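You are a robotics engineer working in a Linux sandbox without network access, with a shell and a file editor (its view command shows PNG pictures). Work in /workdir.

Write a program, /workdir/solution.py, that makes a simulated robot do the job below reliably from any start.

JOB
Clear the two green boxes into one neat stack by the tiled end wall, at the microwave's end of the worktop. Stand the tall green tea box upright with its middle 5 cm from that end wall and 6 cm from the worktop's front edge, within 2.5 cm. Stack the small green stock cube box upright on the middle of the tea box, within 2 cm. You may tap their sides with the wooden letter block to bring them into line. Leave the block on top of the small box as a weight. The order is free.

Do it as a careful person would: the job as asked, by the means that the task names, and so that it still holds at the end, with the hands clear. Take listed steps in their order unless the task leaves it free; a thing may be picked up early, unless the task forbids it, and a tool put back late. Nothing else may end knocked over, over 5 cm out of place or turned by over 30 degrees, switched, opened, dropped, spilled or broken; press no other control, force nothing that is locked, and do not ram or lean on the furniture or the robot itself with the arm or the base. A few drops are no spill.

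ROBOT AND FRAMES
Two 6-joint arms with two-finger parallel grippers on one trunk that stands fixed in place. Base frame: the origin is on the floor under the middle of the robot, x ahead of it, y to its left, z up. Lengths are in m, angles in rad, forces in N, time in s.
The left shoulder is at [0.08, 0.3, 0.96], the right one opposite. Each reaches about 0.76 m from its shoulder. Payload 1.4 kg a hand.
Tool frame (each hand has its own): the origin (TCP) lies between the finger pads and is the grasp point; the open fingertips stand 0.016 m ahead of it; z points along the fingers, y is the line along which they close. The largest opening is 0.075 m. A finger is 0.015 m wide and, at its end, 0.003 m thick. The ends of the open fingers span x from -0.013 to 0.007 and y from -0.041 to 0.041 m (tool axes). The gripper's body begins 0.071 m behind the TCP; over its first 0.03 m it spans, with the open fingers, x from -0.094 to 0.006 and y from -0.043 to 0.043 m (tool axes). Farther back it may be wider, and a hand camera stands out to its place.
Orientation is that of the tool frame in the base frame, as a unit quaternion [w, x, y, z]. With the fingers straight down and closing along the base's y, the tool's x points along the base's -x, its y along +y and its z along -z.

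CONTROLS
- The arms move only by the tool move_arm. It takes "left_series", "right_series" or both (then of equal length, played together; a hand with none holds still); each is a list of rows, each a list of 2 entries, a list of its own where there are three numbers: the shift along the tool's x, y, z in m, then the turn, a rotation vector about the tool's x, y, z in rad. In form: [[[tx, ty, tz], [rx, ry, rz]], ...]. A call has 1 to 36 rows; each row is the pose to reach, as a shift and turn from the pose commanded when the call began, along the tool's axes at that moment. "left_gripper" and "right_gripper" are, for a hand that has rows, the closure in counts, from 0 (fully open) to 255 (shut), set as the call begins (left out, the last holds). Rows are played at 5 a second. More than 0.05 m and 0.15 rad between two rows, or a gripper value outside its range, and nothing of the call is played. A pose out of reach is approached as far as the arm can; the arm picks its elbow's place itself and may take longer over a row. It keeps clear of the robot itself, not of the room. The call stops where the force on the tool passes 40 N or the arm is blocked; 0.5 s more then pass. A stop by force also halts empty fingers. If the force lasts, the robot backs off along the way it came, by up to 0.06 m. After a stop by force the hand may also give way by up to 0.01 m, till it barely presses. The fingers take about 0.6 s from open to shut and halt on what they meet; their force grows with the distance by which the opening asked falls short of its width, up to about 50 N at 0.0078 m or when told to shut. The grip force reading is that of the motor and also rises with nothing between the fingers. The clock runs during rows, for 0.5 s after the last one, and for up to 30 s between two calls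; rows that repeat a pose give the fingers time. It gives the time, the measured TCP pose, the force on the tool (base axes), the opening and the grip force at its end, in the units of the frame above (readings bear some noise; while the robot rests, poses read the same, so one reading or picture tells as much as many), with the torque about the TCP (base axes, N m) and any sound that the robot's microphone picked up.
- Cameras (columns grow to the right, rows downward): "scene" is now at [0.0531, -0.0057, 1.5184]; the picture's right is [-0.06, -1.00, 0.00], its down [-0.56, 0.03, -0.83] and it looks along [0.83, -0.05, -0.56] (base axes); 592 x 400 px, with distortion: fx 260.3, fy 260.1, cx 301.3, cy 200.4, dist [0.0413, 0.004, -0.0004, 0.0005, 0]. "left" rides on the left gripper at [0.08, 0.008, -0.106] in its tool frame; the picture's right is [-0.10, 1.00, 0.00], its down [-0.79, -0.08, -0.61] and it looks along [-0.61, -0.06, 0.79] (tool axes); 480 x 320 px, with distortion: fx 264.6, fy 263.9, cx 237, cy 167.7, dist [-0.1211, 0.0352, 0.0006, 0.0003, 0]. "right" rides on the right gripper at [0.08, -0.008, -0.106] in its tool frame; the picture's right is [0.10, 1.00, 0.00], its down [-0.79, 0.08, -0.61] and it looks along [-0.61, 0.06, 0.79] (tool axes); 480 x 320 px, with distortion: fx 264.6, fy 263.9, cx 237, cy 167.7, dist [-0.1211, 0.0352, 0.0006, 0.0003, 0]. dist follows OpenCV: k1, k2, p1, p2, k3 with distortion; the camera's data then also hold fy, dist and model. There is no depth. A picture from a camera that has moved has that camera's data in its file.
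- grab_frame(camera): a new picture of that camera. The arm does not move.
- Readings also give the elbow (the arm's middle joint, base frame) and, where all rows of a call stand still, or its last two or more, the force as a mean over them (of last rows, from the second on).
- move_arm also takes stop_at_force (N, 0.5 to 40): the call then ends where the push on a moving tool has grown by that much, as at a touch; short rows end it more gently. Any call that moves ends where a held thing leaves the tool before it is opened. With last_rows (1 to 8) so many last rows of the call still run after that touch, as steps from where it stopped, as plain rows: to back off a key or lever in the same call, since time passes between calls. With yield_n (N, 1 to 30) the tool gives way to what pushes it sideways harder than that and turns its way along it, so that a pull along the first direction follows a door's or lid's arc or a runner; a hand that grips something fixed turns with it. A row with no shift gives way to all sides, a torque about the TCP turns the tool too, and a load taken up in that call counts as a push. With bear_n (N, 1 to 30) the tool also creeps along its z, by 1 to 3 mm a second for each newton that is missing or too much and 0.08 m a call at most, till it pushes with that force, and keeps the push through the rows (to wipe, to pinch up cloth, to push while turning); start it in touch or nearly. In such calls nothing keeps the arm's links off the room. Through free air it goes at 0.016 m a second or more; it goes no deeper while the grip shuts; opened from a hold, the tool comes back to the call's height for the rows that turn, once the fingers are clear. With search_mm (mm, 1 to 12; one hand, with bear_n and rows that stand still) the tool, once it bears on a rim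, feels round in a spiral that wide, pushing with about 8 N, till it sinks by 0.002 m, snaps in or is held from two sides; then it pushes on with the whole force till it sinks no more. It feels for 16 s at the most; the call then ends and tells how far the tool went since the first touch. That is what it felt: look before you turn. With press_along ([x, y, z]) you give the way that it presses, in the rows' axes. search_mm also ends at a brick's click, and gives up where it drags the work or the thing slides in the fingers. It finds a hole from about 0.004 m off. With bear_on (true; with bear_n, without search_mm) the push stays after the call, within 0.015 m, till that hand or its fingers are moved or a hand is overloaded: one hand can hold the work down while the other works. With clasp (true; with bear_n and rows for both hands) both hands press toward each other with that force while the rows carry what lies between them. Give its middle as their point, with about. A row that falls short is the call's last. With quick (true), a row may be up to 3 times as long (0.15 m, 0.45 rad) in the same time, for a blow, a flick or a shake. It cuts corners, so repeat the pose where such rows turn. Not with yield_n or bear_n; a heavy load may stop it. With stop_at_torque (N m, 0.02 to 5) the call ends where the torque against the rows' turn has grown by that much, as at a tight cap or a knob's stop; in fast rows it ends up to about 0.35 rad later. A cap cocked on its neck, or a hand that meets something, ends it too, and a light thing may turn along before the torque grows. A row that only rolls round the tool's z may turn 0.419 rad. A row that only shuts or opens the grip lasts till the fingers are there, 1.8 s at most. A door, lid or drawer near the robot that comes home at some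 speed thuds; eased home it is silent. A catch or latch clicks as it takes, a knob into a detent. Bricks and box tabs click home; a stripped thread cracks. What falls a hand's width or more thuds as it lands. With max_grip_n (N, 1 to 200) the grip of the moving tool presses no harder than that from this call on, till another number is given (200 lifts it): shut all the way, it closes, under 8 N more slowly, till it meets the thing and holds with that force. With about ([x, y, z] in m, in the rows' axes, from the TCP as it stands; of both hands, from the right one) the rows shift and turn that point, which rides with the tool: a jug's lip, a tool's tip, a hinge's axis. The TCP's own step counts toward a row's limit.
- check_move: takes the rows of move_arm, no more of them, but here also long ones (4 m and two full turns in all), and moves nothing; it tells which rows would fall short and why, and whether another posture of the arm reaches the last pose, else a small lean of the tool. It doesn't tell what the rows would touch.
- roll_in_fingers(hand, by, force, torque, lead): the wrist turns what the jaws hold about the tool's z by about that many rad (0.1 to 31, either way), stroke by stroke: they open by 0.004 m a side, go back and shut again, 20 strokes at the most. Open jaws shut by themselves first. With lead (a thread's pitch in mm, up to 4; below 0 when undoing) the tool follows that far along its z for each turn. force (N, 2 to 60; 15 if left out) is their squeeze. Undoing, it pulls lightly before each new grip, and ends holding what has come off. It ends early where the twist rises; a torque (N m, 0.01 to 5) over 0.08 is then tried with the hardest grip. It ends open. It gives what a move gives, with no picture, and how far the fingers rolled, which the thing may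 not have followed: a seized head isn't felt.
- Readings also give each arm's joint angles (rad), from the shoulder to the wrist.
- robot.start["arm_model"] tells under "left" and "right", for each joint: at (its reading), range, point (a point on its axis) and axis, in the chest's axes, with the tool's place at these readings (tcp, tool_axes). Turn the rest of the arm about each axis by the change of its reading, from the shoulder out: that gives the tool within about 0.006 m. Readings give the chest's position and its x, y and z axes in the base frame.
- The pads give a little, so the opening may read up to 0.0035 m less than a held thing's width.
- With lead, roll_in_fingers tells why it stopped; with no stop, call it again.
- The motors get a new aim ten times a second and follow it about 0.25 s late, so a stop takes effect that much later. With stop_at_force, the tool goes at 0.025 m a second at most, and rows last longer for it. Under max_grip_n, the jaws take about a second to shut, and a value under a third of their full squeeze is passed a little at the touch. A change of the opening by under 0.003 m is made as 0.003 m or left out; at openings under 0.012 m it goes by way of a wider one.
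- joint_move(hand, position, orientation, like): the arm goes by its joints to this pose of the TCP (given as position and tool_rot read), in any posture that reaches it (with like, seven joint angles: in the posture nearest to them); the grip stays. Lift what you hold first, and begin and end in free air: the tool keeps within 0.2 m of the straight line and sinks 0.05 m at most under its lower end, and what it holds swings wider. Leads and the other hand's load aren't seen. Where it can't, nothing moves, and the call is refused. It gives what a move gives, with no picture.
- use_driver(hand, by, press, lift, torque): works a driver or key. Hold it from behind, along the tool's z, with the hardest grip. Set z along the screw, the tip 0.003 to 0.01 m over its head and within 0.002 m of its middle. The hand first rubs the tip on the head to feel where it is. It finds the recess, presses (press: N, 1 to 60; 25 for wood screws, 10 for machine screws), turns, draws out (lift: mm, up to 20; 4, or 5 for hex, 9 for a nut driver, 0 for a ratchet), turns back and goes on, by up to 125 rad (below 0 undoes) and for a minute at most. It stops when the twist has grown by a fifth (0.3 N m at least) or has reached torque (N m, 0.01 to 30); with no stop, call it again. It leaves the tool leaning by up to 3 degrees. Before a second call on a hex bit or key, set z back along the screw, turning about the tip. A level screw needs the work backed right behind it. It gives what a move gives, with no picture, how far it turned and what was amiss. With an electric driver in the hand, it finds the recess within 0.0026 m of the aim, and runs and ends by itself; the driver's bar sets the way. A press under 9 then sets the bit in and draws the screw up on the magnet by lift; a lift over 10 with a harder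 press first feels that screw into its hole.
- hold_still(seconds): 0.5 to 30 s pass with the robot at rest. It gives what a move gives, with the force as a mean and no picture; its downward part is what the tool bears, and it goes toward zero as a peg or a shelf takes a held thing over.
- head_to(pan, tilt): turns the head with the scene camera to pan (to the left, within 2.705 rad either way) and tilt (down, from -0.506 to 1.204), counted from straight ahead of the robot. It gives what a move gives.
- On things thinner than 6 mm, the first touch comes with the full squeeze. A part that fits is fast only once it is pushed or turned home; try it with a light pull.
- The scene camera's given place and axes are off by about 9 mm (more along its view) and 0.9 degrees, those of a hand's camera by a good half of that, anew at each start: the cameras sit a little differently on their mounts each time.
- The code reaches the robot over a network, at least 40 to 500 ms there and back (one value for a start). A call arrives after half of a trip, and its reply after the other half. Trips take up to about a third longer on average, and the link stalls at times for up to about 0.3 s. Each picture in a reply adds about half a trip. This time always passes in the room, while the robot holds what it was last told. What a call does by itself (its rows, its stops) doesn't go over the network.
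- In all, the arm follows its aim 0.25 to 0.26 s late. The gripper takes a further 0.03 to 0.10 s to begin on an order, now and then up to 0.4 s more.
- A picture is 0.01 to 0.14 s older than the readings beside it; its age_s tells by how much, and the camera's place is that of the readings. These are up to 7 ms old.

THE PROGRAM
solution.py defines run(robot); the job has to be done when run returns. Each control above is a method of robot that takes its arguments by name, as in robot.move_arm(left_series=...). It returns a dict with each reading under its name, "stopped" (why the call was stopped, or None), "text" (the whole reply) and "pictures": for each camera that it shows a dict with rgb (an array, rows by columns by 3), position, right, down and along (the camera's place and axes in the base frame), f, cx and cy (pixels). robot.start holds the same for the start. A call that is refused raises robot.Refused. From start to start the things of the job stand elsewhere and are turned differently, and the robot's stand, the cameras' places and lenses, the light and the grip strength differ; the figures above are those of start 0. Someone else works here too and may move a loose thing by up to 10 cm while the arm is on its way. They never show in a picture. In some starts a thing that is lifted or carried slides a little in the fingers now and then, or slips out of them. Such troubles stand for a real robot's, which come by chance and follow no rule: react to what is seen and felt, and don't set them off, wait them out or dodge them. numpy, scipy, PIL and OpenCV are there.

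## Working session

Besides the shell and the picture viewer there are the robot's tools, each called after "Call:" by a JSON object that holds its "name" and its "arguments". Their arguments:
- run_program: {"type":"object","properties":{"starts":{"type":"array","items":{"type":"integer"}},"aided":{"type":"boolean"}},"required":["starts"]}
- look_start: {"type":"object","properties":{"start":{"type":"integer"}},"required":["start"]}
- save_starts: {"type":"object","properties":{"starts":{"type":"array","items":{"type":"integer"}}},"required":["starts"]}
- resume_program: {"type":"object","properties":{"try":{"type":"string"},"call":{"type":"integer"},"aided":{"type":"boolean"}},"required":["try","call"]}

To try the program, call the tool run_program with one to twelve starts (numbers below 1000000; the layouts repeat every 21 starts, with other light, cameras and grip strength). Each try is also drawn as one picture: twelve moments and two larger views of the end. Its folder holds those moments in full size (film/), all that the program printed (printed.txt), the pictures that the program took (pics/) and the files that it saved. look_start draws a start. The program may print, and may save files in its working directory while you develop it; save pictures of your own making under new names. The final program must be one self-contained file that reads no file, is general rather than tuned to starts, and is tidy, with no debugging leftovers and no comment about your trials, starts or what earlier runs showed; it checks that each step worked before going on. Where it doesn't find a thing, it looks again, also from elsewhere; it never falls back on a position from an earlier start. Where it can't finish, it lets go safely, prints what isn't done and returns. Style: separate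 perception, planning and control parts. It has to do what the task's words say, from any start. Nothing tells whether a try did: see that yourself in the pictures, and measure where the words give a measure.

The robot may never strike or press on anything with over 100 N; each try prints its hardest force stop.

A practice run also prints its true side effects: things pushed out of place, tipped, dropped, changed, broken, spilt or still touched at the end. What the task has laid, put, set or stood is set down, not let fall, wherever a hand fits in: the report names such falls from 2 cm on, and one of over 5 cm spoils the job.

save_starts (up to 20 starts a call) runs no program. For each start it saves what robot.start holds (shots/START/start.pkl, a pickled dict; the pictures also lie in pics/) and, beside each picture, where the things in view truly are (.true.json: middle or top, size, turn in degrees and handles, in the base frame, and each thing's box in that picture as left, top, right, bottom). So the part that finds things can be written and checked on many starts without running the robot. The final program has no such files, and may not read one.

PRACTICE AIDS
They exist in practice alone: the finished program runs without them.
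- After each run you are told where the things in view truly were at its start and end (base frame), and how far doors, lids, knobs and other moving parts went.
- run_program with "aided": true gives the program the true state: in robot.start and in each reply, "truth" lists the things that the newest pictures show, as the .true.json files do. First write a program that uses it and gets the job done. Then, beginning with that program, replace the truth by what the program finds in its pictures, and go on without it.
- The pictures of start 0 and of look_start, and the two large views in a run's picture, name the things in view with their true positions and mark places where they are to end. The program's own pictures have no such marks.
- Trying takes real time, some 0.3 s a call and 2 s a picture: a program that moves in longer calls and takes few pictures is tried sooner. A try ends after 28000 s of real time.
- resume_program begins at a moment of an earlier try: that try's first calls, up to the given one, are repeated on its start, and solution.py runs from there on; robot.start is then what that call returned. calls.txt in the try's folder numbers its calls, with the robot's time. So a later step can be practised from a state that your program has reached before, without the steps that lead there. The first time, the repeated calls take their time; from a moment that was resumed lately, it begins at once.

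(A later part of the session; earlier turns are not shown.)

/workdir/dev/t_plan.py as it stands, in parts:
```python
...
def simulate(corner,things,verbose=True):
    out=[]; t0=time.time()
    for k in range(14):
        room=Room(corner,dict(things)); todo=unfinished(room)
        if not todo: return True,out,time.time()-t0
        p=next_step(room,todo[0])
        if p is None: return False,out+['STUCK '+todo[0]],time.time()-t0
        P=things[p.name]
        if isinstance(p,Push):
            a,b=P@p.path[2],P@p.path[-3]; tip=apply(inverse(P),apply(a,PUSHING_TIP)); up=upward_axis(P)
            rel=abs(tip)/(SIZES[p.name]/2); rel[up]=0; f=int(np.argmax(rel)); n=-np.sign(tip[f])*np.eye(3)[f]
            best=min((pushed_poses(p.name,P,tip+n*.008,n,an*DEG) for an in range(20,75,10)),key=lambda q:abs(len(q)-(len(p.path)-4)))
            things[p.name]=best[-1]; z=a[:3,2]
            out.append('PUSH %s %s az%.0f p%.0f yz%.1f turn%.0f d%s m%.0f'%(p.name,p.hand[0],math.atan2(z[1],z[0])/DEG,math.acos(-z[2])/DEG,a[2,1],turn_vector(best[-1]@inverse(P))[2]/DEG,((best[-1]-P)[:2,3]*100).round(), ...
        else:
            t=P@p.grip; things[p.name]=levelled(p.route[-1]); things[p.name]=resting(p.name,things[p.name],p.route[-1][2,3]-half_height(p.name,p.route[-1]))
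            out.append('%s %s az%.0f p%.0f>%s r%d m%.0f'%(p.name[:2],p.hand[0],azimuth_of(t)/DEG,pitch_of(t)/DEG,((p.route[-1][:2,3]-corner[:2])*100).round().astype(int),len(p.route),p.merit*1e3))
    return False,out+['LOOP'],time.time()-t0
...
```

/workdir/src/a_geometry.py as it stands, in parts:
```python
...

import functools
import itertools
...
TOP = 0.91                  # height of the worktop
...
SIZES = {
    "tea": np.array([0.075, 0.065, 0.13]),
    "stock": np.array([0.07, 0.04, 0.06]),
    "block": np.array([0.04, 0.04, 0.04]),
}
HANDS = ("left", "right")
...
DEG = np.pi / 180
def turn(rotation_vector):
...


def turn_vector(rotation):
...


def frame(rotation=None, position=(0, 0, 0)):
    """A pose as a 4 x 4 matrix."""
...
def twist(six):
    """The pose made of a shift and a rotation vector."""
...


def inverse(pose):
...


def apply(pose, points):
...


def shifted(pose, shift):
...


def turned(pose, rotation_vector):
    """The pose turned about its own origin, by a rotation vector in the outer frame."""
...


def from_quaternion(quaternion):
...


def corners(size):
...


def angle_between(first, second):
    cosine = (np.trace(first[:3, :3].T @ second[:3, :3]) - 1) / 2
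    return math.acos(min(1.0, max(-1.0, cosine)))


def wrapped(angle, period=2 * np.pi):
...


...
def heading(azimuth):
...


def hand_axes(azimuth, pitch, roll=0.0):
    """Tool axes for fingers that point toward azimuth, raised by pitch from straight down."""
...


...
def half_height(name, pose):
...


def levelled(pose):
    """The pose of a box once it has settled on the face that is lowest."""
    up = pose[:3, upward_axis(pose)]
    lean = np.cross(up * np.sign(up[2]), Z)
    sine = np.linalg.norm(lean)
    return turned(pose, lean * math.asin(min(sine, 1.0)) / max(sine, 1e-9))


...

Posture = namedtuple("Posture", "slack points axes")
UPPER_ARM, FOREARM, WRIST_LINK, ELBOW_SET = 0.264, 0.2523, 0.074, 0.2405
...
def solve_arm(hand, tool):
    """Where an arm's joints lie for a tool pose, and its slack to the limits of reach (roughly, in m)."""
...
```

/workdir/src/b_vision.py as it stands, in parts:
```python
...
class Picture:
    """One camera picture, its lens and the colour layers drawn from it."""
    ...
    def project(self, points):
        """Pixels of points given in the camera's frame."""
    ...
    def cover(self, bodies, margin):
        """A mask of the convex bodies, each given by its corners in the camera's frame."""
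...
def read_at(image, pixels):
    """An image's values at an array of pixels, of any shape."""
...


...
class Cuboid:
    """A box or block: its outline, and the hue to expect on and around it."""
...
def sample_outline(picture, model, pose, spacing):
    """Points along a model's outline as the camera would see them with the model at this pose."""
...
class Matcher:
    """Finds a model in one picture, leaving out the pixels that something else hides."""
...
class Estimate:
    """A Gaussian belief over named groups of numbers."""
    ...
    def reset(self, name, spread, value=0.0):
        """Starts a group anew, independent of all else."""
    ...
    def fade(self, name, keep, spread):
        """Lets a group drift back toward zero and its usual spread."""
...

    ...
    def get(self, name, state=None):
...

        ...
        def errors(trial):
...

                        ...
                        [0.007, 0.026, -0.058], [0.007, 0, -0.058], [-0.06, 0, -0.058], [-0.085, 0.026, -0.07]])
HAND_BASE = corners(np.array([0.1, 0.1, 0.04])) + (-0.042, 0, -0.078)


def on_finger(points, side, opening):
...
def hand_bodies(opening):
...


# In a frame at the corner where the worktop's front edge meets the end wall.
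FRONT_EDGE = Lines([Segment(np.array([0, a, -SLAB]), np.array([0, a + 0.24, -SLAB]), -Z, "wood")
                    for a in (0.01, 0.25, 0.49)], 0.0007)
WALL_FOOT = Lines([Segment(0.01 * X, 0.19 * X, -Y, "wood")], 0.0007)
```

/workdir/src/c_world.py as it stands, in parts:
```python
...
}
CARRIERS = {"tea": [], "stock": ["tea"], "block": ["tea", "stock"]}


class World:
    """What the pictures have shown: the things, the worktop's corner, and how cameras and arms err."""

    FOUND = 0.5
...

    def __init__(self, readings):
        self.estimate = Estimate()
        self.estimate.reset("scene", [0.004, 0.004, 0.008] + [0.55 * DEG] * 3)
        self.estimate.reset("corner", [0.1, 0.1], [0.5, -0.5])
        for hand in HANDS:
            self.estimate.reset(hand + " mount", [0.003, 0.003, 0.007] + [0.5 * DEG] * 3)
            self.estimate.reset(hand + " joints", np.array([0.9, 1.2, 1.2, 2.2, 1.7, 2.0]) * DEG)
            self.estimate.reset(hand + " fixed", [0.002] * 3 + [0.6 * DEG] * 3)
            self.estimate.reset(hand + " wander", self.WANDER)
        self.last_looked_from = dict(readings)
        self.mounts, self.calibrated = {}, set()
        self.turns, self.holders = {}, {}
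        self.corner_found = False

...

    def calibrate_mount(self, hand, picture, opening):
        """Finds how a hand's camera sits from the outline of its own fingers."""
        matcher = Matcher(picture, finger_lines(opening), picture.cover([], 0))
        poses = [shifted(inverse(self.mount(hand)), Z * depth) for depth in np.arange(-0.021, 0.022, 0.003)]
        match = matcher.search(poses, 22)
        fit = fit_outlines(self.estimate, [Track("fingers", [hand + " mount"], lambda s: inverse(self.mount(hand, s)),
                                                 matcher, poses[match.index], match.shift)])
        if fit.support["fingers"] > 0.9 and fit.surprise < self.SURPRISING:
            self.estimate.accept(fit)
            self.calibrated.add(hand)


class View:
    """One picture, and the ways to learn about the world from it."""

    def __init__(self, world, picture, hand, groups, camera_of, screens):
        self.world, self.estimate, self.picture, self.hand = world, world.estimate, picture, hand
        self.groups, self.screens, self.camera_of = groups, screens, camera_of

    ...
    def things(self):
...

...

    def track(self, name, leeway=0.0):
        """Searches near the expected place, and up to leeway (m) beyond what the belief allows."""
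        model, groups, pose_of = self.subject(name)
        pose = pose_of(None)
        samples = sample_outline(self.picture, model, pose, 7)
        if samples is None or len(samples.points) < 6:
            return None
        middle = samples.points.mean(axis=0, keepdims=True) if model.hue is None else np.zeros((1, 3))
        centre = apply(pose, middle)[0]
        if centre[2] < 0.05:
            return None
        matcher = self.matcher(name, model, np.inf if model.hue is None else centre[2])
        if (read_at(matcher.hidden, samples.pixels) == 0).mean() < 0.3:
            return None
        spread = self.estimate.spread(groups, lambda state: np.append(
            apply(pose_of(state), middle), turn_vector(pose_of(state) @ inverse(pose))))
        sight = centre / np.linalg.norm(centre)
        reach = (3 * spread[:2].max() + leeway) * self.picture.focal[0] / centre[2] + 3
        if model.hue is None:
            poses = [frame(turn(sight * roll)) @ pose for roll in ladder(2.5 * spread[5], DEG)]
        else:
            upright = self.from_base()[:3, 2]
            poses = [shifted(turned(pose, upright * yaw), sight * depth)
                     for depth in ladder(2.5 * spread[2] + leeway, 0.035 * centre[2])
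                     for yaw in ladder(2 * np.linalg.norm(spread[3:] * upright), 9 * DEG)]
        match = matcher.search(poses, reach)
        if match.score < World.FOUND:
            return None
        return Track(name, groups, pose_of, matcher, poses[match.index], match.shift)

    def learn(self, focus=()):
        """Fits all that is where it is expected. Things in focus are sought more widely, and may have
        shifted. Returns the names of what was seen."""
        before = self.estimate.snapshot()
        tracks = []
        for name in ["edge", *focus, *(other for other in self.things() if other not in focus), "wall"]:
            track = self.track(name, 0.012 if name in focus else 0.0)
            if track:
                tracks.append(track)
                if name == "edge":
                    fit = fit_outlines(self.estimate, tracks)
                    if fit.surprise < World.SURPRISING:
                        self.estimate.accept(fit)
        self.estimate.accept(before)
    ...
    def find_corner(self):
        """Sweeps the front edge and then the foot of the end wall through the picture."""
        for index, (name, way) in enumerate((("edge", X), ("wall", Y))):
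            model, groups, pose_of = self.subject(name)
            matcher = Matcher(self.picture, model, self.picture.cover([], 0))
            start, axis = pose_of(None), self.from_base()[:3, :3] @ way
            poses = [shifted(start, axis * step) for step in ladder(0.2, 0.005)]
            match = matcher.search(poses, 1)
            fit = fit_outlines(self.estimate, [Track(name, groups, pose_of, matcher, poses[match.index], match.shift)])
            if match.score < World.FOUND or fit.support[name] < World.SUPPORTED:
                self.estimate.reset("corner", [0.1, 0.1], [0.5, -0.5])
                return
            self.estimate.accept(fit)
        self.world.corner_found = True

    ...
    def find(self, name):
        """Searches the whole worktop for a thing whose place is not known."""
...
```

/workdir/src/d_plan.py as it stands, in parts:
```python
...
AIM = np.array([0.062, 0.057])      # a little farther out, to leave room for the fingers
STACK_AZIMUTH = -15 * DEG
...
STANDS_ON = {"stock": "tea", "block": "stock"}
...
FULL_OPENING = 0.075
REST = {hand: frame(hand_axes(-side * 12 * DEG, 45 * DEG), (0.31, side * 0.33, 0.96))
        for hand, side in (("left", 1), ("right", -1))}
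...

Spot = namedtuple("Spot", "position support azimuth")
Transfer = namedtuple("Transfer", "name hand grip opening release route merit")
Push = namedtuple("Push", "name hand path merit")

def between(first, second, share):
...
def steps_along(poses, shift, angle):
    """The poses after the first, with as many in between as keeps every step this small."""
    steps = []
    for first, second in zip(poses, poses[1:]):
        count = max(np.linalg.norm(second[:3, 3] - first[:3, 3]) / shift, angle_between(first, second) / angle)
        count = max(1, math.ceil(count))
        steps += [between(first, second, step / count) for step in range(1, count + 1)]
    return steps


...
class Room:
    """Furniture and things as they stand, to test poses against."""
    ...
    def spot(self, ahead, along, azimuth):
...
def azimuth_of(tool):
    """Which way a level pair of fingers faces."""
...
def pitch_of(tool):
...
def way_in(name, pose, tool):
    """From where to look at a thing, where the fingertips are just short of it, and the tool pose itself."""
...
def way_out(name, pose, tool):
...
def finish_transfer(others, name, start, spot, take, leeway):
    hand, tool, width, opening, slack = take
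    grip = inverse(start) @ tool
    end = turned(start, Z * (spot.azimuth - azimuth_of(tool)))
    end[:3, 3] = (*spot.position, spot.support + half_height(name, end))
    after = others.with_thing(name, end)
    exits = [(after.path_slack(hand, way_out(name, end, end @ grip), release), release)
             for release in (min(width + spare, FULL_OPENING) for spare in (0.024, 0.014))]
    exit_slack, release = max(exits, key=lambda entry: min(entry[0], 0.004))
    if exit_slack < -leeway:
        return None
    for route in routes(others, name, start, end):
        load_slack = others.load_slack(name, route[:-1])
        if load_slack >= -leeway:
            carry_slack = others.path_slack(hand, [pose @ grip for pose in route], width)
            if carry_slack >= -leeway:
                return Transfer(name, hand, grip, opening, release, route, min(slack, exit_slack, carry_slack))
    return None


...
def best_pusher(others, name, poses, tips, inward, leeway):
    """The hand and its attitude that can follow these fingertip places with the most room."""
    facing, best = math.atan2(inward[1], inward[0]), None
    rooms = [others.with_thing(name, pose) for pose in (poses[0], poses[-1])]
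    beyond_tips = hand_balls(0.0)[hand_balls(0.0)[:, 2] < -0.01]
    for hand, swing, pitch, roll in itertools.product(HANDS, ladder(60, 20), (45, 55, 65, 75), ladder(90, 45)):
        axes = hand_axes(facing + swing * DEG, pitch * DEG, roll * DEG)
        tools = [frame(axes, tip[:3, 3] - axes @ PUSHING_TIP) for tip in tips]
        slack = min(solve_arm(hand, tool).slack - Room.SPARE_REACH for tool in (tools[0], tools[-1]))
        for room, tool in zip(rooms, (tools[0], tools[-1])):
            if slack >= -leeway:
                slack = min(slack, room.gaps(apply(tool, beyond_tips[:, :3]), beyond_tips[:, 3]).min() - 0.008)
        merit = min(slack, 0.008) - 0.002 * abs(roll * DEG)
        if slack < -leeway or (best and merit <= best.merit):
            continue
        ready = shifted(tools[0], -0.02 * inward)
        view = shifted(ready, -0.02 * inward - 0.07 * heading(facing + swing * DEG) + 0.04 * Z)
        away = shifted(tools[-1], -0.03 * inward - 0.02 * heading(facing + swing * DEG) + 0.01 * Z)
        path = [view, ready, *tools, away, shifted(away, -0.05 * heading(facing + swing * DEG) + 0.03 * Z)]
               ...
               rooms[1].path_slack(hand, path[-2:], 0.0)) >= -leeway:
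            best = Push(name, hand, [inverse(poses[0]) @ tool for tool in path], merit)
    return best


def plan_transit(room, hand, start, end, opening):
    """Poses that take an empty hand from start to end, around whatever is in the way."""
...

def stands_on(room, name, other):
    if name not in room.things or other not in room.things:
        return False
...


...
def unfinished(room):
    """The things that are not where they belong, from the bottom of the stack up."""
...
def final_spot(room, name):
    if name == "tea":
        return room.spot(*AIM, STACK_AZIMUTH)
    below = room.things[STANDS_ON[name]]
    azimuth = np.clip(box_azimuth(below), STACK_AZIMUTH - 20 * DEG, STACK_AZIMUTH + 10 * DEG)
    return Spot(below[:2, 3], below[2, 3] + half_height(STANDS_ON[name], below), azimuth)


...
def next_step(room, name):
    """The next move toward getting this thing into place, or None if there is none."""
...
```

```bash
cd /workdir; python - <<'EOF'
import re
s=open('src/c_world.py').read()
a=s.index('    def __init__(self, readings):'); b=s.index('    def calibrate_mount')
s=s[:a]+'''    def __init__(self, readings, openings):
        self.estimate = Estimate()
        self.estimate.reset("scene", [0.004, 0.004, 0.008] + [0.55 * DEG] * 3)
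        self.forget_corner()
        for hand in HANDS:
            self.estimate.reset(hand + " mount", [0.003, 0.003, 0.007] + [0.5 * DEG] * 3)
            self.estimate.reset(hand + " joints", np.array([0.9, 1.2, 1.2, 2.2, 1.7, 2.0]) * DEG)
            self.estimate.reset(hand + " fixed", [0.002] * 3 + [0.6 * DEG] * 3)
            self.estimate.reset(hand + " wander", self.WANDER)
        self.mounts, self.calibrated = {}, set()
        self.turns, self.holders = {}, {}
        self.readings = readings
        self.note_arms(readings, openings)

    # ---- the current belief

    def corner(self, state=None):
        return np.append(self.estimate.get("corner", state), TOP)

    def knows(self, name):
        return name in self.turns

    def own_pose(self, name, state=None):
        """A thing's pose in the base frame or, while it is held, in the tool's frame."""
        value = self.estimate.get(name, state)
        return frame(turn(value[3:]) @ self.turns[name], value[:3])

    def pose(self, name, state=None):
        own = self.own_pose(name, state)
        return self.tool(self.holders[name], state) @ own if name in self.holders else own

    def loose_things(self):
        return {name: self.pose(name) for name in self.turns if name not in self.holders}

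    def tool(self, hand, state=None):
        """Where a tool truly is."""
        return self.readings[hand] @ self.arm_error(hand, self.levers[hand], state)

    def arm_error(self, hand, levers, state=None):
        """The true tool pose in the frame of the pose that the arm reads."""
        joints, fixed, wander = (self.estimate.get(group, state) for group in arm_groups(hand))
        return twist(joints @ levers + fixed + wander)

    def reading_for(self, hand, tool):
        """What the arm will read when its tool truly has this pose."""
        reading = tool
        for _ in range(2):
            reading = tool @ inverse(self.arm_error(hand, joint_levers(hand, reading)))
        return reading

    def mount(self, hand, state=None):
        return self.mounts[hand] @ twist(self.estimate.get(hand + " mount", state))

    # ---- changes

    def note_arms(self, readings, openings):
        """Takes in new readings. The farther an arm has gone, the less is known of its small errors."""
        for hand in HANDS:
            before, now = self.readings[hand], readings[hand]
            travel = distance_between(before, now) / 0.2 + angle_between(before, now) / 0.7
            self.estimate.fade(hand + " wander", math.exp(-travel - 0.02), self.WANDER)
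        self.readings, self.openings = readings, openings
        self.levers = {hand: joint_levers(hand, readings[hand]) for hand in HANDS}

    def put(self, name, pose, spread):
        self.forget(name)
        self.turns[name] = pose[:3, :3]
        self.estimate.reset(name, spread, np.append(pose[:3, 3], np.zeros(3)))

    def put_resting(self, name, pose, shift_spread, turn_spread):
        self.put(name, pose, [shift_spread, shift_spread, 0.0005, 0.002, 0.002, turn_spread])

    def put_held(self, name, hand):
        """The fingers have shut on a thing, which centres it and squares it to them."""
        pose = inverse(self.tool(hand)) @ self.pose(name)
        self.put(name, shifted(squared(pose, Y), -Y * pose[1, 3]), [0.002, 0.001, 0.002] + [1.5 * DEG] * 3)
        self.holders[name] = hand

    def forget(self, name):
        self.turns.pop(name, None)
        self.holders.pop(name, None)

    def forget_corner(self):
        self.estimate.reset("corner", [0.1, 0.1], [0.5, -0.5])
        self.corner_found = False

    # ---- views

    def view(self, camera, data):
        picture = Picture(data)
        if camera not in HANDS:
            bodies = [body for hand in HANDS for body in arm_bodies(hand, self.tool(hand), self.openings[hand])]
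            return View(self, picture, None, ["scene"],
                        lambda state: picture.given_pose @ twist(self.estimate.get("scene", state)), bodies)
        self.mounts.setdefault(camera, inverse(self.readings[camera]) @ picture.given_pose)
        if camera not in self.calibrated and camera not in self.holders.values() and self.openings[camera] > 0.05:
            self.calibrate_mount(camera, picture, self.openings[camera])
        bodies = [apply(self.tool(camera), body) for body in hand_bodies(self.openings[camera])]
        return View(self, picture, camera, arm_groups(camera) + [camera + " mount"],
                    lambda state: self.tool(camera, state) @ self.mount(camera, state), bodies)

'''+s[b:]
s=s.replace('''CARRIERS = {"tea": [], "stock": ["tea"], "block": ["tea", "stock"]}
''','''CARRIERS = {"tea": [], "stock": ["tea"], "block": ["tea", "stock"]}


def arm_groups(hand):
    return [hand + " joints", hand + " fixed", hand + " wander"]
''')
a=s.index('    def __init__(self, world, picture, hand'); b=s.index('    def track(self')
s=s[:a]+'''    def __init__(self, world, picture, hand, groups, camera_of, robot_bodies):
        self.world, self.estimate, self.picture, self.hand = world, world.estimate, picture, hand
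        self.groups, self.camera_of = groups, camera_of
        self.screens = [apply(self.from_base(), body) for body in robot_bodies]

    def from_base(self, state=None):
        return inverse(self.camera_of(state))

    def subject(self, name):
        """A model, the groups that its pose in the camera depends on, and that pose as a function."""
        world = self.world
        if name in ("edge", "wall"):
            return (FRONT_EDGE if name == "edge" else WALL_FOOT, self.groups + ["corner"],
                    lambda state: self.from_base(state) @ frame(None, world.corner(state)))
        groups = {name, *self.groups, *(arm_groups(world.holders[name]) if name in world.holders else ())}
        return Cuboid(name), sorted(groups), lambda state: self.from_base(state) @ world.pose(name, state)

    def matcher(self, name, model, depth):
        """A matcher that leaves out the robot, things in front, and the other green box."""
        bodies = list(self.screens)
        for other in self.world.turns:
            pose = self.from_base() @ self.world.pose(other)
            if other != name and (pose[2, 3] < depth or {name, other} == {"tea", "stock"}):
                bodies.append(apply(pose, corners(SIZES[other])))
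        return Matcher(self.picture, model, self.picture.cover(bodies, 3 if self.hand else 2))

    def would_show(self, name, share):
        """Whether that share of a thing's outline would be in plain view, were it where it is believed to be."""
        model, _, pose_of = self.subject(name)
        pose = pose_of(None)
        samples = sample_outline(self.picture, model, pose, 7)
        if samples is None or pose[2, 3] < 0.05 or not self.picture.holds(self.picture.project(pose[None, :3, 3]))[0]:
            return False
        return (read_at(self.matcher(name, model, pose[2, 3]).hidden, samples.pixels) == 0).mean() > share

'''+s[b:]
s=s.replace('*(other for other in self.things() if other not in focus)','*(other for other in self.world.turns if other not in focus)')
s=s.replace('''                self.estimate.reset("corner", [0.1, 0.1], [0.5, -0.5])
                return''','''                self.world.forget_corner()
                return''')
s=s.replace('matcher = Matcher(self.picture, model, self.picture.cover([], 0))\n            start','matcher = self.matcher(name, model, np.inf)\n            start')
open('src/c_world.py','w').write(s)

s=open('src/a_geometry.py').read()
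s=s.replace('''def angle_between(''','''def distance_between(first, second):
    return np.linalg.norm(first[:3, 3] - second[:3, 3])


def angle_between(''')
a=s.index('def levelled'); b=s.index('Posture = ')
s=s[:a]+'''def squared(pose, direction):
    """A box's pose, turned as little as makes one of its faces look along that direction."""
    nearness = direction @ pose[:3, :3]
    axis = int(np.argmax(np.abs(nearness)))
    lean = np.cross(pose[:3, axis] * np.sign(nearness[axis]), direction)
    sine = np.linalg.norm(lean)
    return turned(pose, lean * math.asin(min(sine, 1.0)) / max(sine, 1e-9))


def resting(name, pose, support):
    """The pose levelled and set on a support of that height."""
    pose = squared(pose, Z)
    return shifted(pose, Z * (support + half_height(name, pose) - pose[2, 3]))


'''+s[b:]
s=s.rstrip('\n')+'''


def joint_levers(hand, tool):
    """For each joint, the shift and turn of the tool (in its own axes) that one radian makes."""
    posture = solve_arm(hand, tool)
    return np.hstack([np.cross(posture.axes, tool[:3, 3] - posture.points) @ tool[:3, :3], posture.axes @ tool[:3, :3]])


'''
open('src/a_geometry.py','w').write(s)

s=open('src/b_vision.py').read()
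s=s.replace('''# In a frame at the corner''','''def arm_bodies(hand, tool, opening):
    """A hand and its arm as convex bodies in the base frame."""
    joints = solve_arm(hand, tool).points
    links = [np.vstack([start + corners(0.06), end + corners(0.06)]) for start, end in zip(joints[1:4], joints[2:5])]
    return [apply(tool, body) for body in hand_bodies(opening) + [WRIST_BODY]] + links


# In a frame at the corner''')
s=s.replace('''(-0.042, 0, -0.078)
''','''(-0.042, 0, -0.078)
WRIST_BODY = corners(np.array([0.07, 0.07, 0.09])) + (-0.044, 0, -0.14)
''')
open('src/b_vision.py','w').write(s)

s=open('src/d_plan.py').read()
s=s.replace('Transfer = namedtuple("Transfer", "name hand grip opening release route merit")','Transfer = namedtuple("Transfer", "name hand grip width opening release route merit")')
s=s.replace('return Transfer(name, hand, grip, opening, release, route, min(slack, exit_slack, carry_slack))','return Transfer(name, hand, grip, width, opening, release, route, min(slack, exit_slack, carry_slack))')
s=s.replace('Push = namedtuple("Push", "name hand path merit")','Push = namedtuple("Push", "name hand path outcome merit")')
s=s.replace('for tool in path], merit)','for tool in path], poses[-1], merit)')
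s=s.replace('max(np.linalg.norm(second[:3, 3] - first[:3, 3]) / shift,','max(distance_between(first, second) / shift,')
s=s.replace('''def stands_on(room''','''def lookouts(room):
    """Tool poses from which the hands' cameras see along the worktop and behind what stands on it."""
    for hand, along, azimuth in (("right", 0.2, 0), ("right", 0.4, -35), ("right", 0.3, 35),
                                 ("left", 0.7, -35), ("left", 0.8, 10)):
        yield hand, frame(hand_axes(azimuth * DEG, 30 * DEG), room.corner + (-0.07, along, 0.1))


def stands_on(room''')
open('src/d_plan.py','w').write(s)
EOF
cat > src/e_control.py <<'EOF'
# =====================================================================================
# Control: moving the arms, and carrying the plans out
# =====================================================================================

FREE, CARRYING, CAREFUL = 0.035, 0.02, 0.008    # paces, in metres a row
GRIP_FORCES = {"tea": 10, "stock": 10, "block": 15}
HEAD_POSES = ((-0.35, 0.8), (0.15, 0.8), (-0.7, 0.65))
WORDS = {"tea": "the tea box", "stock": "the stock cube box", "block": "the letter block"}
MOST_ROUNDS = 30


class Setback(Exception):
    """A step did not go as planned."""


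def misfit(first, second):
    """How far apart two poses are, with a degree counted as a millimetre."""
    return max(distance_between(first, second), angle_between(first, second) * 0.001 / DEG)


class Arms:
    """Moves the tools to true poses, and keeps the world told of where they are."""

    def __init__(self, robot):
        self.robot = robot
        self.world = World(*self.read(robot.start))
        self.aims = dict(self.world.readings)

    @staticmethod
    def read(reply):
        return ({hand: frame(from_quaternion(reply[hand + "_tool_rot"]), reply[hand + "_position"]) for hand in HANDS},
                {hand: reply[hand + "_opening"] for hand in HANDS})

    def play(self, hand, aims, **options):
        moves = [inverse(self.aims[hand]) @ aim for aim in aims]
        rows = [[move[:3, 3].tolist(), turn_vector(move).tolist()] for move in moves]
        try:
            reply = self.robot.move_arm(**{hand + "_series": rows}, **options)
        except self.robot.Refused as refusal:
            raise Setback(f"a move was refused: {refusal}") from refusal
        self.world.note_arms(*self.read(reply))
        reading = self.world.readings[hand]
        astray = distance_between(reading, aims[-1]) > 0.04 or angle_between(reading, aims[-1]) > 10 * DEG
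        self.aims[hand] = reading if reply["stopped"] or astray else aims[-1]
        if reply["stopped"]:
            raise Setback(reply["stopped"])

    def follow(self, hand, tools, pace):
        """Passes through these poses. The soft joints trail their aim, so the aim keeps the lead that it has."""
        now, aim = self.world.readings[hand], self.aims[hand]
        readings = steps_along([now] + [self.world.reading_for(hand, tool) for tool in tools], pace, 3 * pace)
        aims = [frame(aim[:3, :3] @ now[:3, :3].T @ reading[:3, :3], reading[:3, 3] + aim[:3, 3] - now[:3, 3])
                for reading in readings]
        aims.append(aims[-1])
        for first in range(0, len(aims), 36):
            self.play(hand, aims[first:first + 36])

    def reach(self, hand, tool, pace, tolerance):
        """Goes to a pose, and makes up for what friction holds back."""
        for _ in range(5):
            if misfit(self.world.tool(hand), tool) < tolerance:
                return
            self.follow(hand, [tool], pace)

    def set_opening(self, hand, opening, **options):
        counts = round(255 * (1 - opening / FULL_OPENING))
        self.play(hand, [self.aims[hand]] * 5, **{hand + "_gripper": counts}, **options)


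class Worker:
    """Looks, plans and acts in rounds until the stack stands."""

    def __init__(self, robot):
        self.robot, self.arms = robot, Arms(robot)
        self.world = self.arms.world
        self.head_pose = None
        for hand in HANDS:
            self.world.view(hand, robot.start["pictures"][hand])

    def room(self):
        return Room(self.world.corner(), self.world.loose_things())

    # ---- looking

    def view(self, camera):
        return self.world.view(camera, self.robot.grab_frame(camera=camera)["pictures"][camera])

    def turn_head(self, pose):
        if pose != self.head_pose:
            self.robot.head_to(pan=pose[0], tilt=pose[1])
            self.head_pose = pose

    def search(self, camera):
        """Checks all things against one picture, and seeks those that are not where they were."""
        view = self.view(camera)
        if not self.world.corner_found and camera == "scene":
            view.find_corner()
        if not self.world.corner_found:
            return False
        seen = view.learn(list(self.world.turns) if camera == "scene" else [])
        missing = [name for name in SIZES if name not in seen
                   and (not self.world.knows(name) or view.would_show(name, 0.6))]
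        for name in missing:
            self.world.forget(name)
        for name in missing:
            view.find(name)
        return all(map(self.world.knows, SIZES))

    def survey(self):
        """Finds everything with the head's camera or, failing that, with those of the hands."""
        for pose in HEAD_POSES:
            self.turn_head(pose)
            if self.search("scene"):
                return
        if self.world.corner_found:
            for hand, tool in lookouts(self.room()):
                self.travel(hand, tool)
                if self.search(hand):
                    break
            self.rest()

    # ---- empty hands

    def travel(self, hand, tool):
        path = [tool]
        if self.world.corner_found:
            path = plan_transit(self.room(), hand, self.world.tool(hand), tool, self.world.openings[hand])
        self.arms.follow(hand, path, FREE)

    def rest(self):
        for hand in HANDS:
            if misfit(self.world.tool(hand), REST[hand]) > 0.03:
                self.travel(hand, REST[hand])

    def withdraw(self, hand):
        """Backs a hand away from whatever may be at its fingers."""
        tool = self.world.tool(hand)
        if self.world.corner_found and tool[0, 3] > self.world.corner()[0] - 0.04:
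            back = -heading(math.atan2(tool[1, 2], tool[0, 2]))
            raised = shifted(tool, 0.02 * Z + 0.005 * back)
            self.arms.follow(hand, [raised, shifted(raised, 0.01 * Z + 0.07 * back)], CAREFUL)

    def approach(self, plan, stations_at):
        """Goes to a thing by two stations, watching it and following small changes in where it seems to be."""
        name, hand, planned = plan.name, plan.hand, self.world.pose(plan.name)

        def stations_after_a_look():
            if not any(name in self.view(hand).learn([name]) for _ in range(2)):
                raise Setback(f"{WORDS[name]} is not where it was")
            if misfit(self.world.pose(name), planned) > 0.016:
                raise Setback(f"{WORDS[name]} has moved")
            return stations_at(self.world.pose(name))

        self.travel(hand, stations_at(planned)[0])
        self.arms.reach(hand, stations_at(planned)[0], CARRYING, 0.012)
        stations = stations_after_a_look()
        for _ in range(4):
            self.arms.reach(hand, stations[1], CARRYING, 0.002)
            stations = stations_after_a_look()
            if misfit(self.world.tool(hand), stations[1]) < 0.003:
                break
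        if misfit(self.world.tool(hand), stations[1]) > 0.008:
            raise Setback(f"the hand does not get to {WORDS[name]}")

    def push(self, plan):
        self.arms.set_opening(plan.hand, 0.0)
        self.approach(plan, lambda pose: [pose @ tool for tool in plan.path[:2]])
        path = [self.world.pose(plan.name) @ tool for tool in plan.path[2:]]
        self.world.put_resting(plan.name, plan.outcome, 0.012, 12 * DEG)
        self.arms.follow(plan.hand, path[:-2], CAREFUL / 2)
        self.arms.follow(plan.hand, path[-2:], CARRYING)

    # ---- taking, carrying and setting down

    def transfer(self, plan):
        self.take(plan)
        passed = plan.route[0]
        try:
            for station in plan.route[:-1]:
                self.carry_to(plan, station)
                passed = station
                self.check_load(plan)
            self.line_up(plan)
        except Setback:
            self.abandon(plan, passed)
            raise
        self.set_down(plan, plan.support_under(passed))

    def take(self, plan):
        name, hand = plan.name, plan.hand
        self.arms.set_opening(hand, plan.opening)
        self.approach(plan, lambda pose: way_in(name, pose, pose @ plan.grip))
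        grip = self.world.pose(name) @ plan.grip
        self.arms.follow(hand, [between(self.world.tool(hand), grip, 0.45)], CAREFUL)
        self.view(hand).learn([name])
        self.arms.reach(hand, self.world.pose(name) @ plan.grip, CAREFUL, 0.003)
        self.view(hand).learn([name])
        if misfit(self.world.tool(hand), self.world.pose(name) @ plan.grip) > 0.01:
            raise Setback(f"{WORDS[name]} is not between the fingers")
        self.arms.set_opening(hand, 0.0, max_grip_n=GRIP_FORCES[name])
        if not self.holds(plan):
            self.arms.set_opening(hand, plan.opening)
            raise Setback(f"the fingers did not shut squarely on {WORDS[name]}")
        self.world.put_held(name, hand)

    def holds(self, plan):
        return -0.006 < self.world.openings[plan.hand] - plan.width < 0.004

    def tool_for(self, plan, pose):
        """The tool pose that gives the held thing this pose."""
        return pose @ inverse(self.world.own_pose(plan.name))

    def carry_to(self, plan, station):
        self.arms.reach(plan.hand, self.tool_for(plan, station), CARRYING, 0.006)

    def check_load(self, plan):
        if not self.holds(plan):
            raise Setback(f"{WORDS[plan.name]} has slipped out")
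        self.view(plan.hand).learn([plan.name])
        if misfit(inverse(self.world.own_pose(plan.name)), plan.grip) > 0.014:
            raise Setback(f"{WORDS[plan.name]} has slid in the fingers")

    def line_up(self, plan):
        """Centres the held thing over its place in the stack, by what both cameras show of it."""
        if plan.is_final:
            self.turn_head(HEAD_POSES[0])
            for _ in range(3):
                self.view("scene").learn([plan.name, *STANDS_ON[plan.name]])
                hover = shifted(plan.route[-2], np.append(final_spot(self.room(), plan.name).position
                                                          - plan.route[-2][:2, 3], 0))
                if distance_between(hover, plan.route[-2]) > 0.025:
                    raise Setback("the stack has moved")
                if misfit(self.world.pose(plan.name), hover) < 0.003:
                    break
                self.arms.reach(plan.hand, self.tool_for(plan, hover), CAREFUL, 0.002)
                self.check_load(plan)

    def set_down(self, plan, support):
        """Lowers the held thing straight down until it stands, lets go and backs away."""
        name, hand = plan.name, plan.hand
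        end = resting(name, self.world.pose(name), support)
        try:
            for _ in range(4):
                before = self.world.pose(name)[2, 3]
                self.arms.follow(hand, [self.tool_for(plan, shifted(end, -0.004 * Z))], CAREFUL)
                after = self.world.pose(name)[2, 3]
                if after < end[2, 3] - 0.002 or (before - after < 0.001 and after < end[2, 3] + 0.006):
                    break
        finally:
            self.let_go(plan, support)
        self.arms.follow(hand, way_out(name, self.world.pose(name), self.world.tool(hand))[1:2], CAREFUL)
        self.arms.follow(hand, way_out(name, end, end @ plan.grip)[2:], CARRYING)
        self.view(hand).learn([name])

    def let_go(self, plan, support):
        pose = resting(plan.name, self.world.pose(plan.name), support)
        self.world.put_resting(plan.name, pose, 0.004, 3 * DEG)
        if self.world.openings[plan.hand] > 0.015:
            self.arms.set_opening(plan.hand, max(plan.release, min(self.world.openings[plan.hand] + 0.01, FULL_OPENING)))

    def abandon(self, plan, passed):
        """Ends a carry early: what is still held is set down below the last station passed."""
        if self.world.openings[plan.hand] > plan.width / 2:
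            try:
                self.arms.follow(plan.hand, [self.tool_for(plan, passed)], CAREFUL)
            finally:
                self.set_down(plan, plan.support_under(passed))
        else:
            self.let_go(plan, TOP)

    # ---- the whole job

    def work(self):
        """Returns the things that are not in place in the end."""
        idle = 0
        for _ in range(MOST_ROUNDS):
            plan = None
            try:
                self.rest()
                self.survey()
                left = unfinished(self.room())
                if not left or idle == 2:
                    return left
                plan = next_step(self.room(), left[0]) if self.world.knows(left[0]) else None
                idle = 0 if plan else idle + 1
                if plan:
                    (self.push if isinstance(plan, Push) else self.transfer)(plan)
            except Setback as setback:
                print(f"Setback: {setback}")
                if plan:
                    with contextlib.suppress(Setback):
                        self.withdraw(plan.hand)
        with contextlib.suppress(Setback):
            self.rest()
            self.survey()
        return unfinished(self.room())


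def run(robot):
    left = Worker(robot).work()
    if left:
        print("Not done: " + ", ".join(WORDS[name] for name in left) + " not in place.")
    else:
        print("Done: the stack stands, with the block on top.")
EOF
python - <<'EOF'
s=open('/workdir/src/a_geometry.py').read()
s=s.replace('import functools','import contextlib\nimport functools')
open('/workdir/src/a_geometry.py','w').write(s)
s=open('/workdir/src/d_plan.py').read()
s=s.replace('Transfer = namedtuple("Transfer", "name hand grip width opening release route merit")\n','')
s=s.replace('''Push = namedtuple("Push", "name hand path outcome merit")
''','''Push = namedtuple("Push", "name hand path outcome merit")


class Transfer(namedtuple("Transfer", "name hand grip width opening release start route merit is_final")):
    """A thing's move: the tool's pose in its frame, finger openings, and the poses that it passes through."""

    def support_under(self, station):
        """The height of what lies straight under one of the route's stations."""
        for pose in (self.start, self.route[-1]):
            if np.linalg.norm(pose[:2, 3] - station[:2, 3]) < 0.001:
                return pose[2, 3] - half_height(self.name, pose)
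        return TOP
''')
s=s.replace('Spot = namedtuple("Spot", "position support azimuth")','Spot = namedtuple("Spot", "position support azimuth is_final", defaults=[False])')
s=s.replace('''return Transfer(name, hand, grip, width, opening, release, route, min(slack, exit_slack, carry_slack))''','''return Transfer(name, hand, grip, width, opening, release, start, route,
                                min(slack, exit_slack, carry_slack), spot.is_final)''')
s=s.replace('''        return room.spot(*AIM, STACK_AZIMUTH)
''','''        return Spot(room.corner[:2] + AIM, TOP, STACK_AZIMUTH, True)
''')
s=s.replace('half_height(STANDS_ON[name], below), azimuth)','half_height(STANDS_ON[name], below), azimuth, True)')
open('/workdir/src/d_plan.py','w').write(s)
s=open('/workdir/src/e_control.py').read()
s=s.replace('learn([plan.name, *STANDS_ON[plan.name]])','learn([plan.name, *CARRIERS[plan.name]])')
open('/workdir/src/e_control.py','w').write(s)
EOF
cat > src/z_record.py <<'EOF'


# ---------------------------------------------------------------- practice only
import copy, pickle, time, traceback
_KEY = {'box of peppermint tea': 'tea', 'box of stock cubes': 'stock', 'letter block a': 'block', 'door': 'door'}
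class _Rec:
    def __init__(s, robot):
        s.r = robot; s.start = robot.start; s.Refused = robot.Refused; s.T = {}; s.t = 0; s.n = 0; s.fresh = set()
        s.f = open('trace.txt', 'w'); s.looks = []; s.note(robot.start); s.last = robot.start
    def say(s, *a): print('%3d %5.1f' % (s.n, s.t), *a, file=s.f, flush=True)
    def note(s, r):
        s.t = r.get('time_s', s.t); s.fresh = set()
        for t in r.get('truth') or []:
            if t['name'] in _KEY: s.T[_KEY[t['name']]] = t; s.fresh.add(_KEY[t['name']])
    def __getattr__(s, name):
        f = getattr(s.r, name)
        def call(**k):
            r = f(**k); s.n += 1; s.note(r)
            if name == 'move_arm': s.last = r
            return r
        return call
def _fmt(v, k=1e3): return '[' + ' '.join('%.0f' % (x * k) for x in v) + ']'
def _errs(w, rec):
    T = rec.T; out = ''
    if 'door' not in T: return ''
    c = np.array([round(T['door']['centre'][0] - .228, 2), round(T['door']['centre'][1] - .274, 2), TOP])
    out = 'cor' + _fmt((w.corner() - c)[:2])
    for n in SIZES:
        if w.knows(n) and n in rec.fresh:
            p = w.pose(n)
            out += ' %s%s%s %.0f' % (n[:2], '*' if n in w.holders else '', _fmt(p[:3, 3] - T[n]['centre']), wrapped(math.atan2(p[1, 0], p[0, 0]) / DEG - T[n]['yaw'], 90 if n == 'block' else 180))
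    return out
def _state(w):
    d = copy.deepcopy({k: v for k, v in w.__dict__.items() if k != 'estimate'}); d['estimate'] = copy.deepcopy(w.estimate.__dict__); return d
_run = run
def run(robot):
    rec = _Rec(robot); depth = [0]; cur = {}
    def wrap(cls, name, before=None, after=None):
        f = getattr(cls, name)
        def g(self, *a, **k):
            if before: before(self, *a, **k)
            r = f(self, *a, **k)
            if after: after(self, r, *a, **k)
            return r
        setattr(cls, name, g)
    def on_view(w, camera, data):
        cur['cam'] = camera
        rec.looks.append(dict(n=rec.n, cam=camera, data=data, state=_state(w), T=copy.deepcopy(rec.T), fresh=set(rec.fresh), acts=[]))
    wrap(World, 'view', on_view)
    def learned(v, r, focus=()):
        rec.looks[-1]['acts'].append(('learn', list(focus), r))
        rec.say('  look#%d' % (len(rec.looks) - 1), cur['cam'], list(focus), '->', ','.join(sorted(r)), '|', _errs(v.world, rec))
    wrap(View, 'learn', None, learned)
    wrap(View, 'find', lambda v, name: rec.say('  find', name))
    def followed(a, r, hand, tools, pace):
        t = a.world.tool(hand); e = tools[-1]; L = rec.last; held = [n for n, h in a.world.holders.items() if h == hand and n in rec.fresh]
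        rec.say('    move', hand[0], _fmt(e[:3, 3]), 'err', _fmt(t[:3, 3] - e[:3, 3]), _fmt(turn_vector(t @ inverse(e)), 1 / DEG), 'lead', _fmt(a.aims[hand][:3, 3] - a.world.readings[hand][:3, 3]), 'F', _fmt(L[hand + '_ft_force'], 1),
                *['%s %s y%.0f t%.0f' % (n, _fmt(rec.T[n]['centre']), rec.T[n]['yaw'], rec.T[n]['tilt']) for n in held])
    wrap(Arms, 'follow', None, followed)
    wrap(Arms, 'set_opening', None, lambda a, r, hand, o, **k: rec.say('    grip', hand[0], '%.0f ->%.1f' % (o * 1e3, a.world.openings[hand] * 1e3), rec.last[hand + '_grasp_force']))
    def truth(): return ' '.join('%s%s y%.0f t%.0f' % (n[:2], _fmt(rec.T[n]['centre']), rec.T[n]['yaw'], rec.T[n]['tilt']) for n in SIZES if n in rec.T)
    def planned(w, plan):
        P = w.world.pose(plan.name)
        if isinstance(plan, Push): rec.say('PUSH', plan.name, plan.hand, 'to', _fmt(plan.outcome[:2, 3]), 'yaw %.0f' % (math.atan2(plan.outcome[1, 0], plan.outcome[0, 0]) / DEG), '|', truth())
        else: rec.say('TRANSFER', plan.name, plan.hand, 'az%.0f p%.0f' % (azimuth_of(P @ plan.grip) / DEG, pitch_of(P @ plan.grip) / DEG), 'to', _fmt(plan.route[-1][:3, 3]), 'm%.0f' % (plan.merit * 1e3), '|', truth())
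    wrap(Worker, 'transfer', planned); wrap(Worker, 'push', planned)
    for name in ('set_down', 'line_up', 'abandon', 'withdraw', 'survey'):
        wrap(Worker, name, lambda w, *a, name=name: rec.say(' ' + name))
    init = Setback.__init__
    def sb(self, *a): init(self, *a); rec.say('SETBACK', *a, '|', truth())
    Setback.__init__ = sb
    t0 = time.process_time()
    try: _run(rec)
    except Exception: traceback.print_exc(file=rec.f); print(traceback.format_exc()[-600:])
    finally:
        rec.say('END', truth(), 'cpu %.0f' % (time.process_time() - t0)); pickle.dump(rec.looks, open('looks.pkl', 'wb'))
EOF
cat > build.sh <<'EOF'
#!/bin/bash
# build.sh [final]
cd /workdir
python - "$1" <<'PY'
import glob,sys
parts=[open(f).read().strip('\n') for f in sorted(glob.glob('src/[a-y]_*.py'))]
if sys.argv[1]!='final': parts.append(open('src/z_record.py').read().strip('\n'))
open('solution.py','w').write('\n\n\n'.join(parts)+'\n')
PY
python -c "import ast;ast.parse(open('/workdir/solution.py').read())" && wc -l solution.py
EOF
chmod +x build.sh; ./build.sh; sed -i 's/things\[p.name\]=levelled(p.route\[-1\]); //' dev/t_plan.py; grep -n "levelled\|self.things()" src/*.py
```

```text
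1674 solution.py
src/a_geometry.py:127:    """The pose levelled and set on a support of that height."""
```

Call:
{"name": "run_program", "arguments": {"starts": [1,3], "aided": true}}

```text
start 1: the program ran to its end; ended at 312 s after 221 calls; force stops 0; side effects: box of peppermint tea tipped; box of stock cubes was dropped, not set down; picture: runs/009_start1/film.png
truly, at the start (base frame, m): box of peppermint tea middle [0.651, 0.034, 0.975], turned -175.0 degrees; worktop over the washer top [0.831, 0.154, 0.91], turned -180.0 degrees; box of stock cubes middle [0.582, -0.416, 0.94], turned -180.0 degrees; letter block a middle [0.583, -0.169, 0.93], turned 61.0 degrees; washing machine power button middle [0.478, 0.314, 0.787], slid to -0.0 (shut 0.0, open 0.003); washing machine start button middle [0.478, 0.279, 0.745], slid to -0.0 (shut 0.0, open 0.003); washing machine programme dial middle [0.471, 0.521, 0.765], turned to 0.0 degrees (shut 0.0, open 240.0); stop button middle [0.732, -0.459, 0.953], slid to -0.0 (shut 0.0, open 0.002); door middle [0.748, -0.266, 1.043], turned to 0.0 degrees (shut 0.0, open 100.0); start button middle [0.732, -0.503, 0.953], slid to -0.0 (shut 0.0, open 0.002); time dial middle [0.723, -0.481, 1.048], turned to 0.0 degrees (shut 0.0, open 330.0); back door thumb-turn middle [0.45, -0.71, 0.95], turned to 90.0 degrees (shut 90.0, open 0.0); back door handle middle [0.411, -0.692, 1.07], turned to -0.0 degrees (shut 0.0, open 40.0)
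truly, at the end (base frame, m): box of peppermint tea middle [0.582, -0.459, 0.942], turned 164.0 degrees; worktop over the washer top [0.831, 0.154, 0.91], turned -180.0 degrees; box of stock cubes middle [0.591, -0.488, 1.005], turned 160.0 degrees; letter block a middle [0.684, -0.173, 0.93], turned 0.0 degrees; back door handle middle [0.411, -0.692, 1.07], turned to -0.0 degrees (shut 0.0, open 40.0); back door thumb-turn middle [0.45, -0.71, 0.95], turned to 90.0 degrees (shut 90.0, open 0.0)
truly, parts that move: washing machine power button slides from 0 (shut) to 3 (open) mm: -0 at the start, -0 to -0 on the way, -0 at the end; washing machine start button slides from 0 (shut) to 3 (open) mm: -0 at the start, -0 to -0 on the way, -0 at the end; washing machine programme dial turns from 0 (shut) to 240 (open) degrees: 0 at the start, 0 to 0 on the way, 0 at the end; stop button slides from 0 (shut) to 2 (open) mm: -0 at the start, -0 to -0 on the way, -0 at the end; door turns from 0 (shut) to 100 (open) degrees: 0 at the start, 0 to 0 on the way, 0 at the end; start button slides from 0 (shut) to 2 (open) mm: -0 at the start, -0 to -0 on the way, -0 at the end; time dial turns from 0 (shut) to 330 (open) degrees: 0 at the start, 0 to 0 on the way, 0 at the end; back door thumb-turn turns from 90 (shut) to 0 (open) degrees: 90 at the start, 90 to 90 on the way, 90 at the end
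Setback: the letter block is not where it was
Setback: the stock cube box has slid in the fingers
Setback: the stock cube box is not where it was
Not done: the tea box, the stock cube box, the letter block not in place.

start 3: the program ran to its end; ended at 302 s after 230 calls; force stops 0; side effects: none; picture: runs/009_start3/film.png
truly, at the start (base frame, m): box of peppermint tea middle [0.608, 0.115, 0.975], turned 9.0 degrees; worktop over the washer top [0.781, 0.204, 0.91], turned -180.0 degrees; box of stock cubes middle [0.584, -0.312, 0.94], turned -180.0 degrees; letter block a middle [0.541, -0.047, 0.93], turned -81.0 degrees; washing machine power button middle [0.428, 0.364, 0.787], slid to -0.0 (shut 0.0, open 0.003); washing machine start button middle [0.428, 0.329, 0.745], slid to -0.0 (shut 0.0, open 0.003); washing machine programme dial middle [0.421, 0.571, 0.765], turned to 0.0 degrees (shut 0.0, open 240.0); time dial middle [0.673, -0.431, 1.048], turned to 0.0 degrees (shut 0.0, open 330.0); door middle [0.698, -0.216, 1.043], turned to 0.0 degrees (shut 0.0, open 100.0); back door handle middle [0.361, -0.642, 1.07], turned to -0.0 degrees (shut 0.0, open 40.0)
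truly, at the end (base frame, m): box of peppermint tea middle [0.533, -0.439, 0.975], turned -15.0 degrees; worktop over the washer top [0.781, 0.204, 0.91], turned -180.0 degrees; box of stock cubes middle [0.531, -0.438, 1.07], turned 168.0 degrees; letter block a middle [0.541, -0.11, 0.93], turned -91.0 degrees; back door handle middle [0.361, -0.642, 1.07], turned to -0.0 degrees (shut 0.0, open 40.0); back door thumb-turn middle [0.4, -0.66, 0.95], turned to 90.0 degrees (shut 90.0, open 0.0); stop button middle [0.682, -0.409, 0.953], slid to -0.0 (shut 0.0, open 0.002); time dial middle [0.673, -0.431, 1.048], turned to 0.0 degrees (shut 0.0, open 330.0); start button middle [0.682, -0.453, 0.953], slid to -0.0 (shut 0.0, open 0.002); door middle [0.698, -0.216, 1.043], turned to 0.0 degrees (shut 0.0, open 100.0)
truly, parts that move: washing machine power button slides from 0 (shut) to 3 (open) mm: -0 at the start, -0 to -0 on the way, -0 at the end; washing machine start button slides from 0 (shut) to 3 (open) mm: -0 at the start, -0 to -0 on the way, -0 at the end; washing machine programme dial turns from 0 (shut) to 240 (open) degrees: 0 at the start, 0 to 0 on the way, 0 at the end; time dial turns from 0 (shut) to 330 (open) degrees: 0 at the start, 0 to 0 on the way, 0 at the end; door turns from 0 (shut) to 100 (open) degrees: 0 at the start, 0 to 0 on the way, 0 at the end; back door handle turns from 0 (shut) to 40 (open) degrees: -0 at the start, -0 to -0 on the way, -0 at the end; back door thumb-turn turns from 90 (shut) to 0 (open) degrees: 90 at the start, 90 to 90 on the way, 90 at the end; stop button slides from 0 (shut) to 2 (open) mm: -0 at the start, -0 to -0 on the way, -0 at the end
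Setback: the letter block is not where it was
Not done: the stock cube box, the letter block not in place.
```

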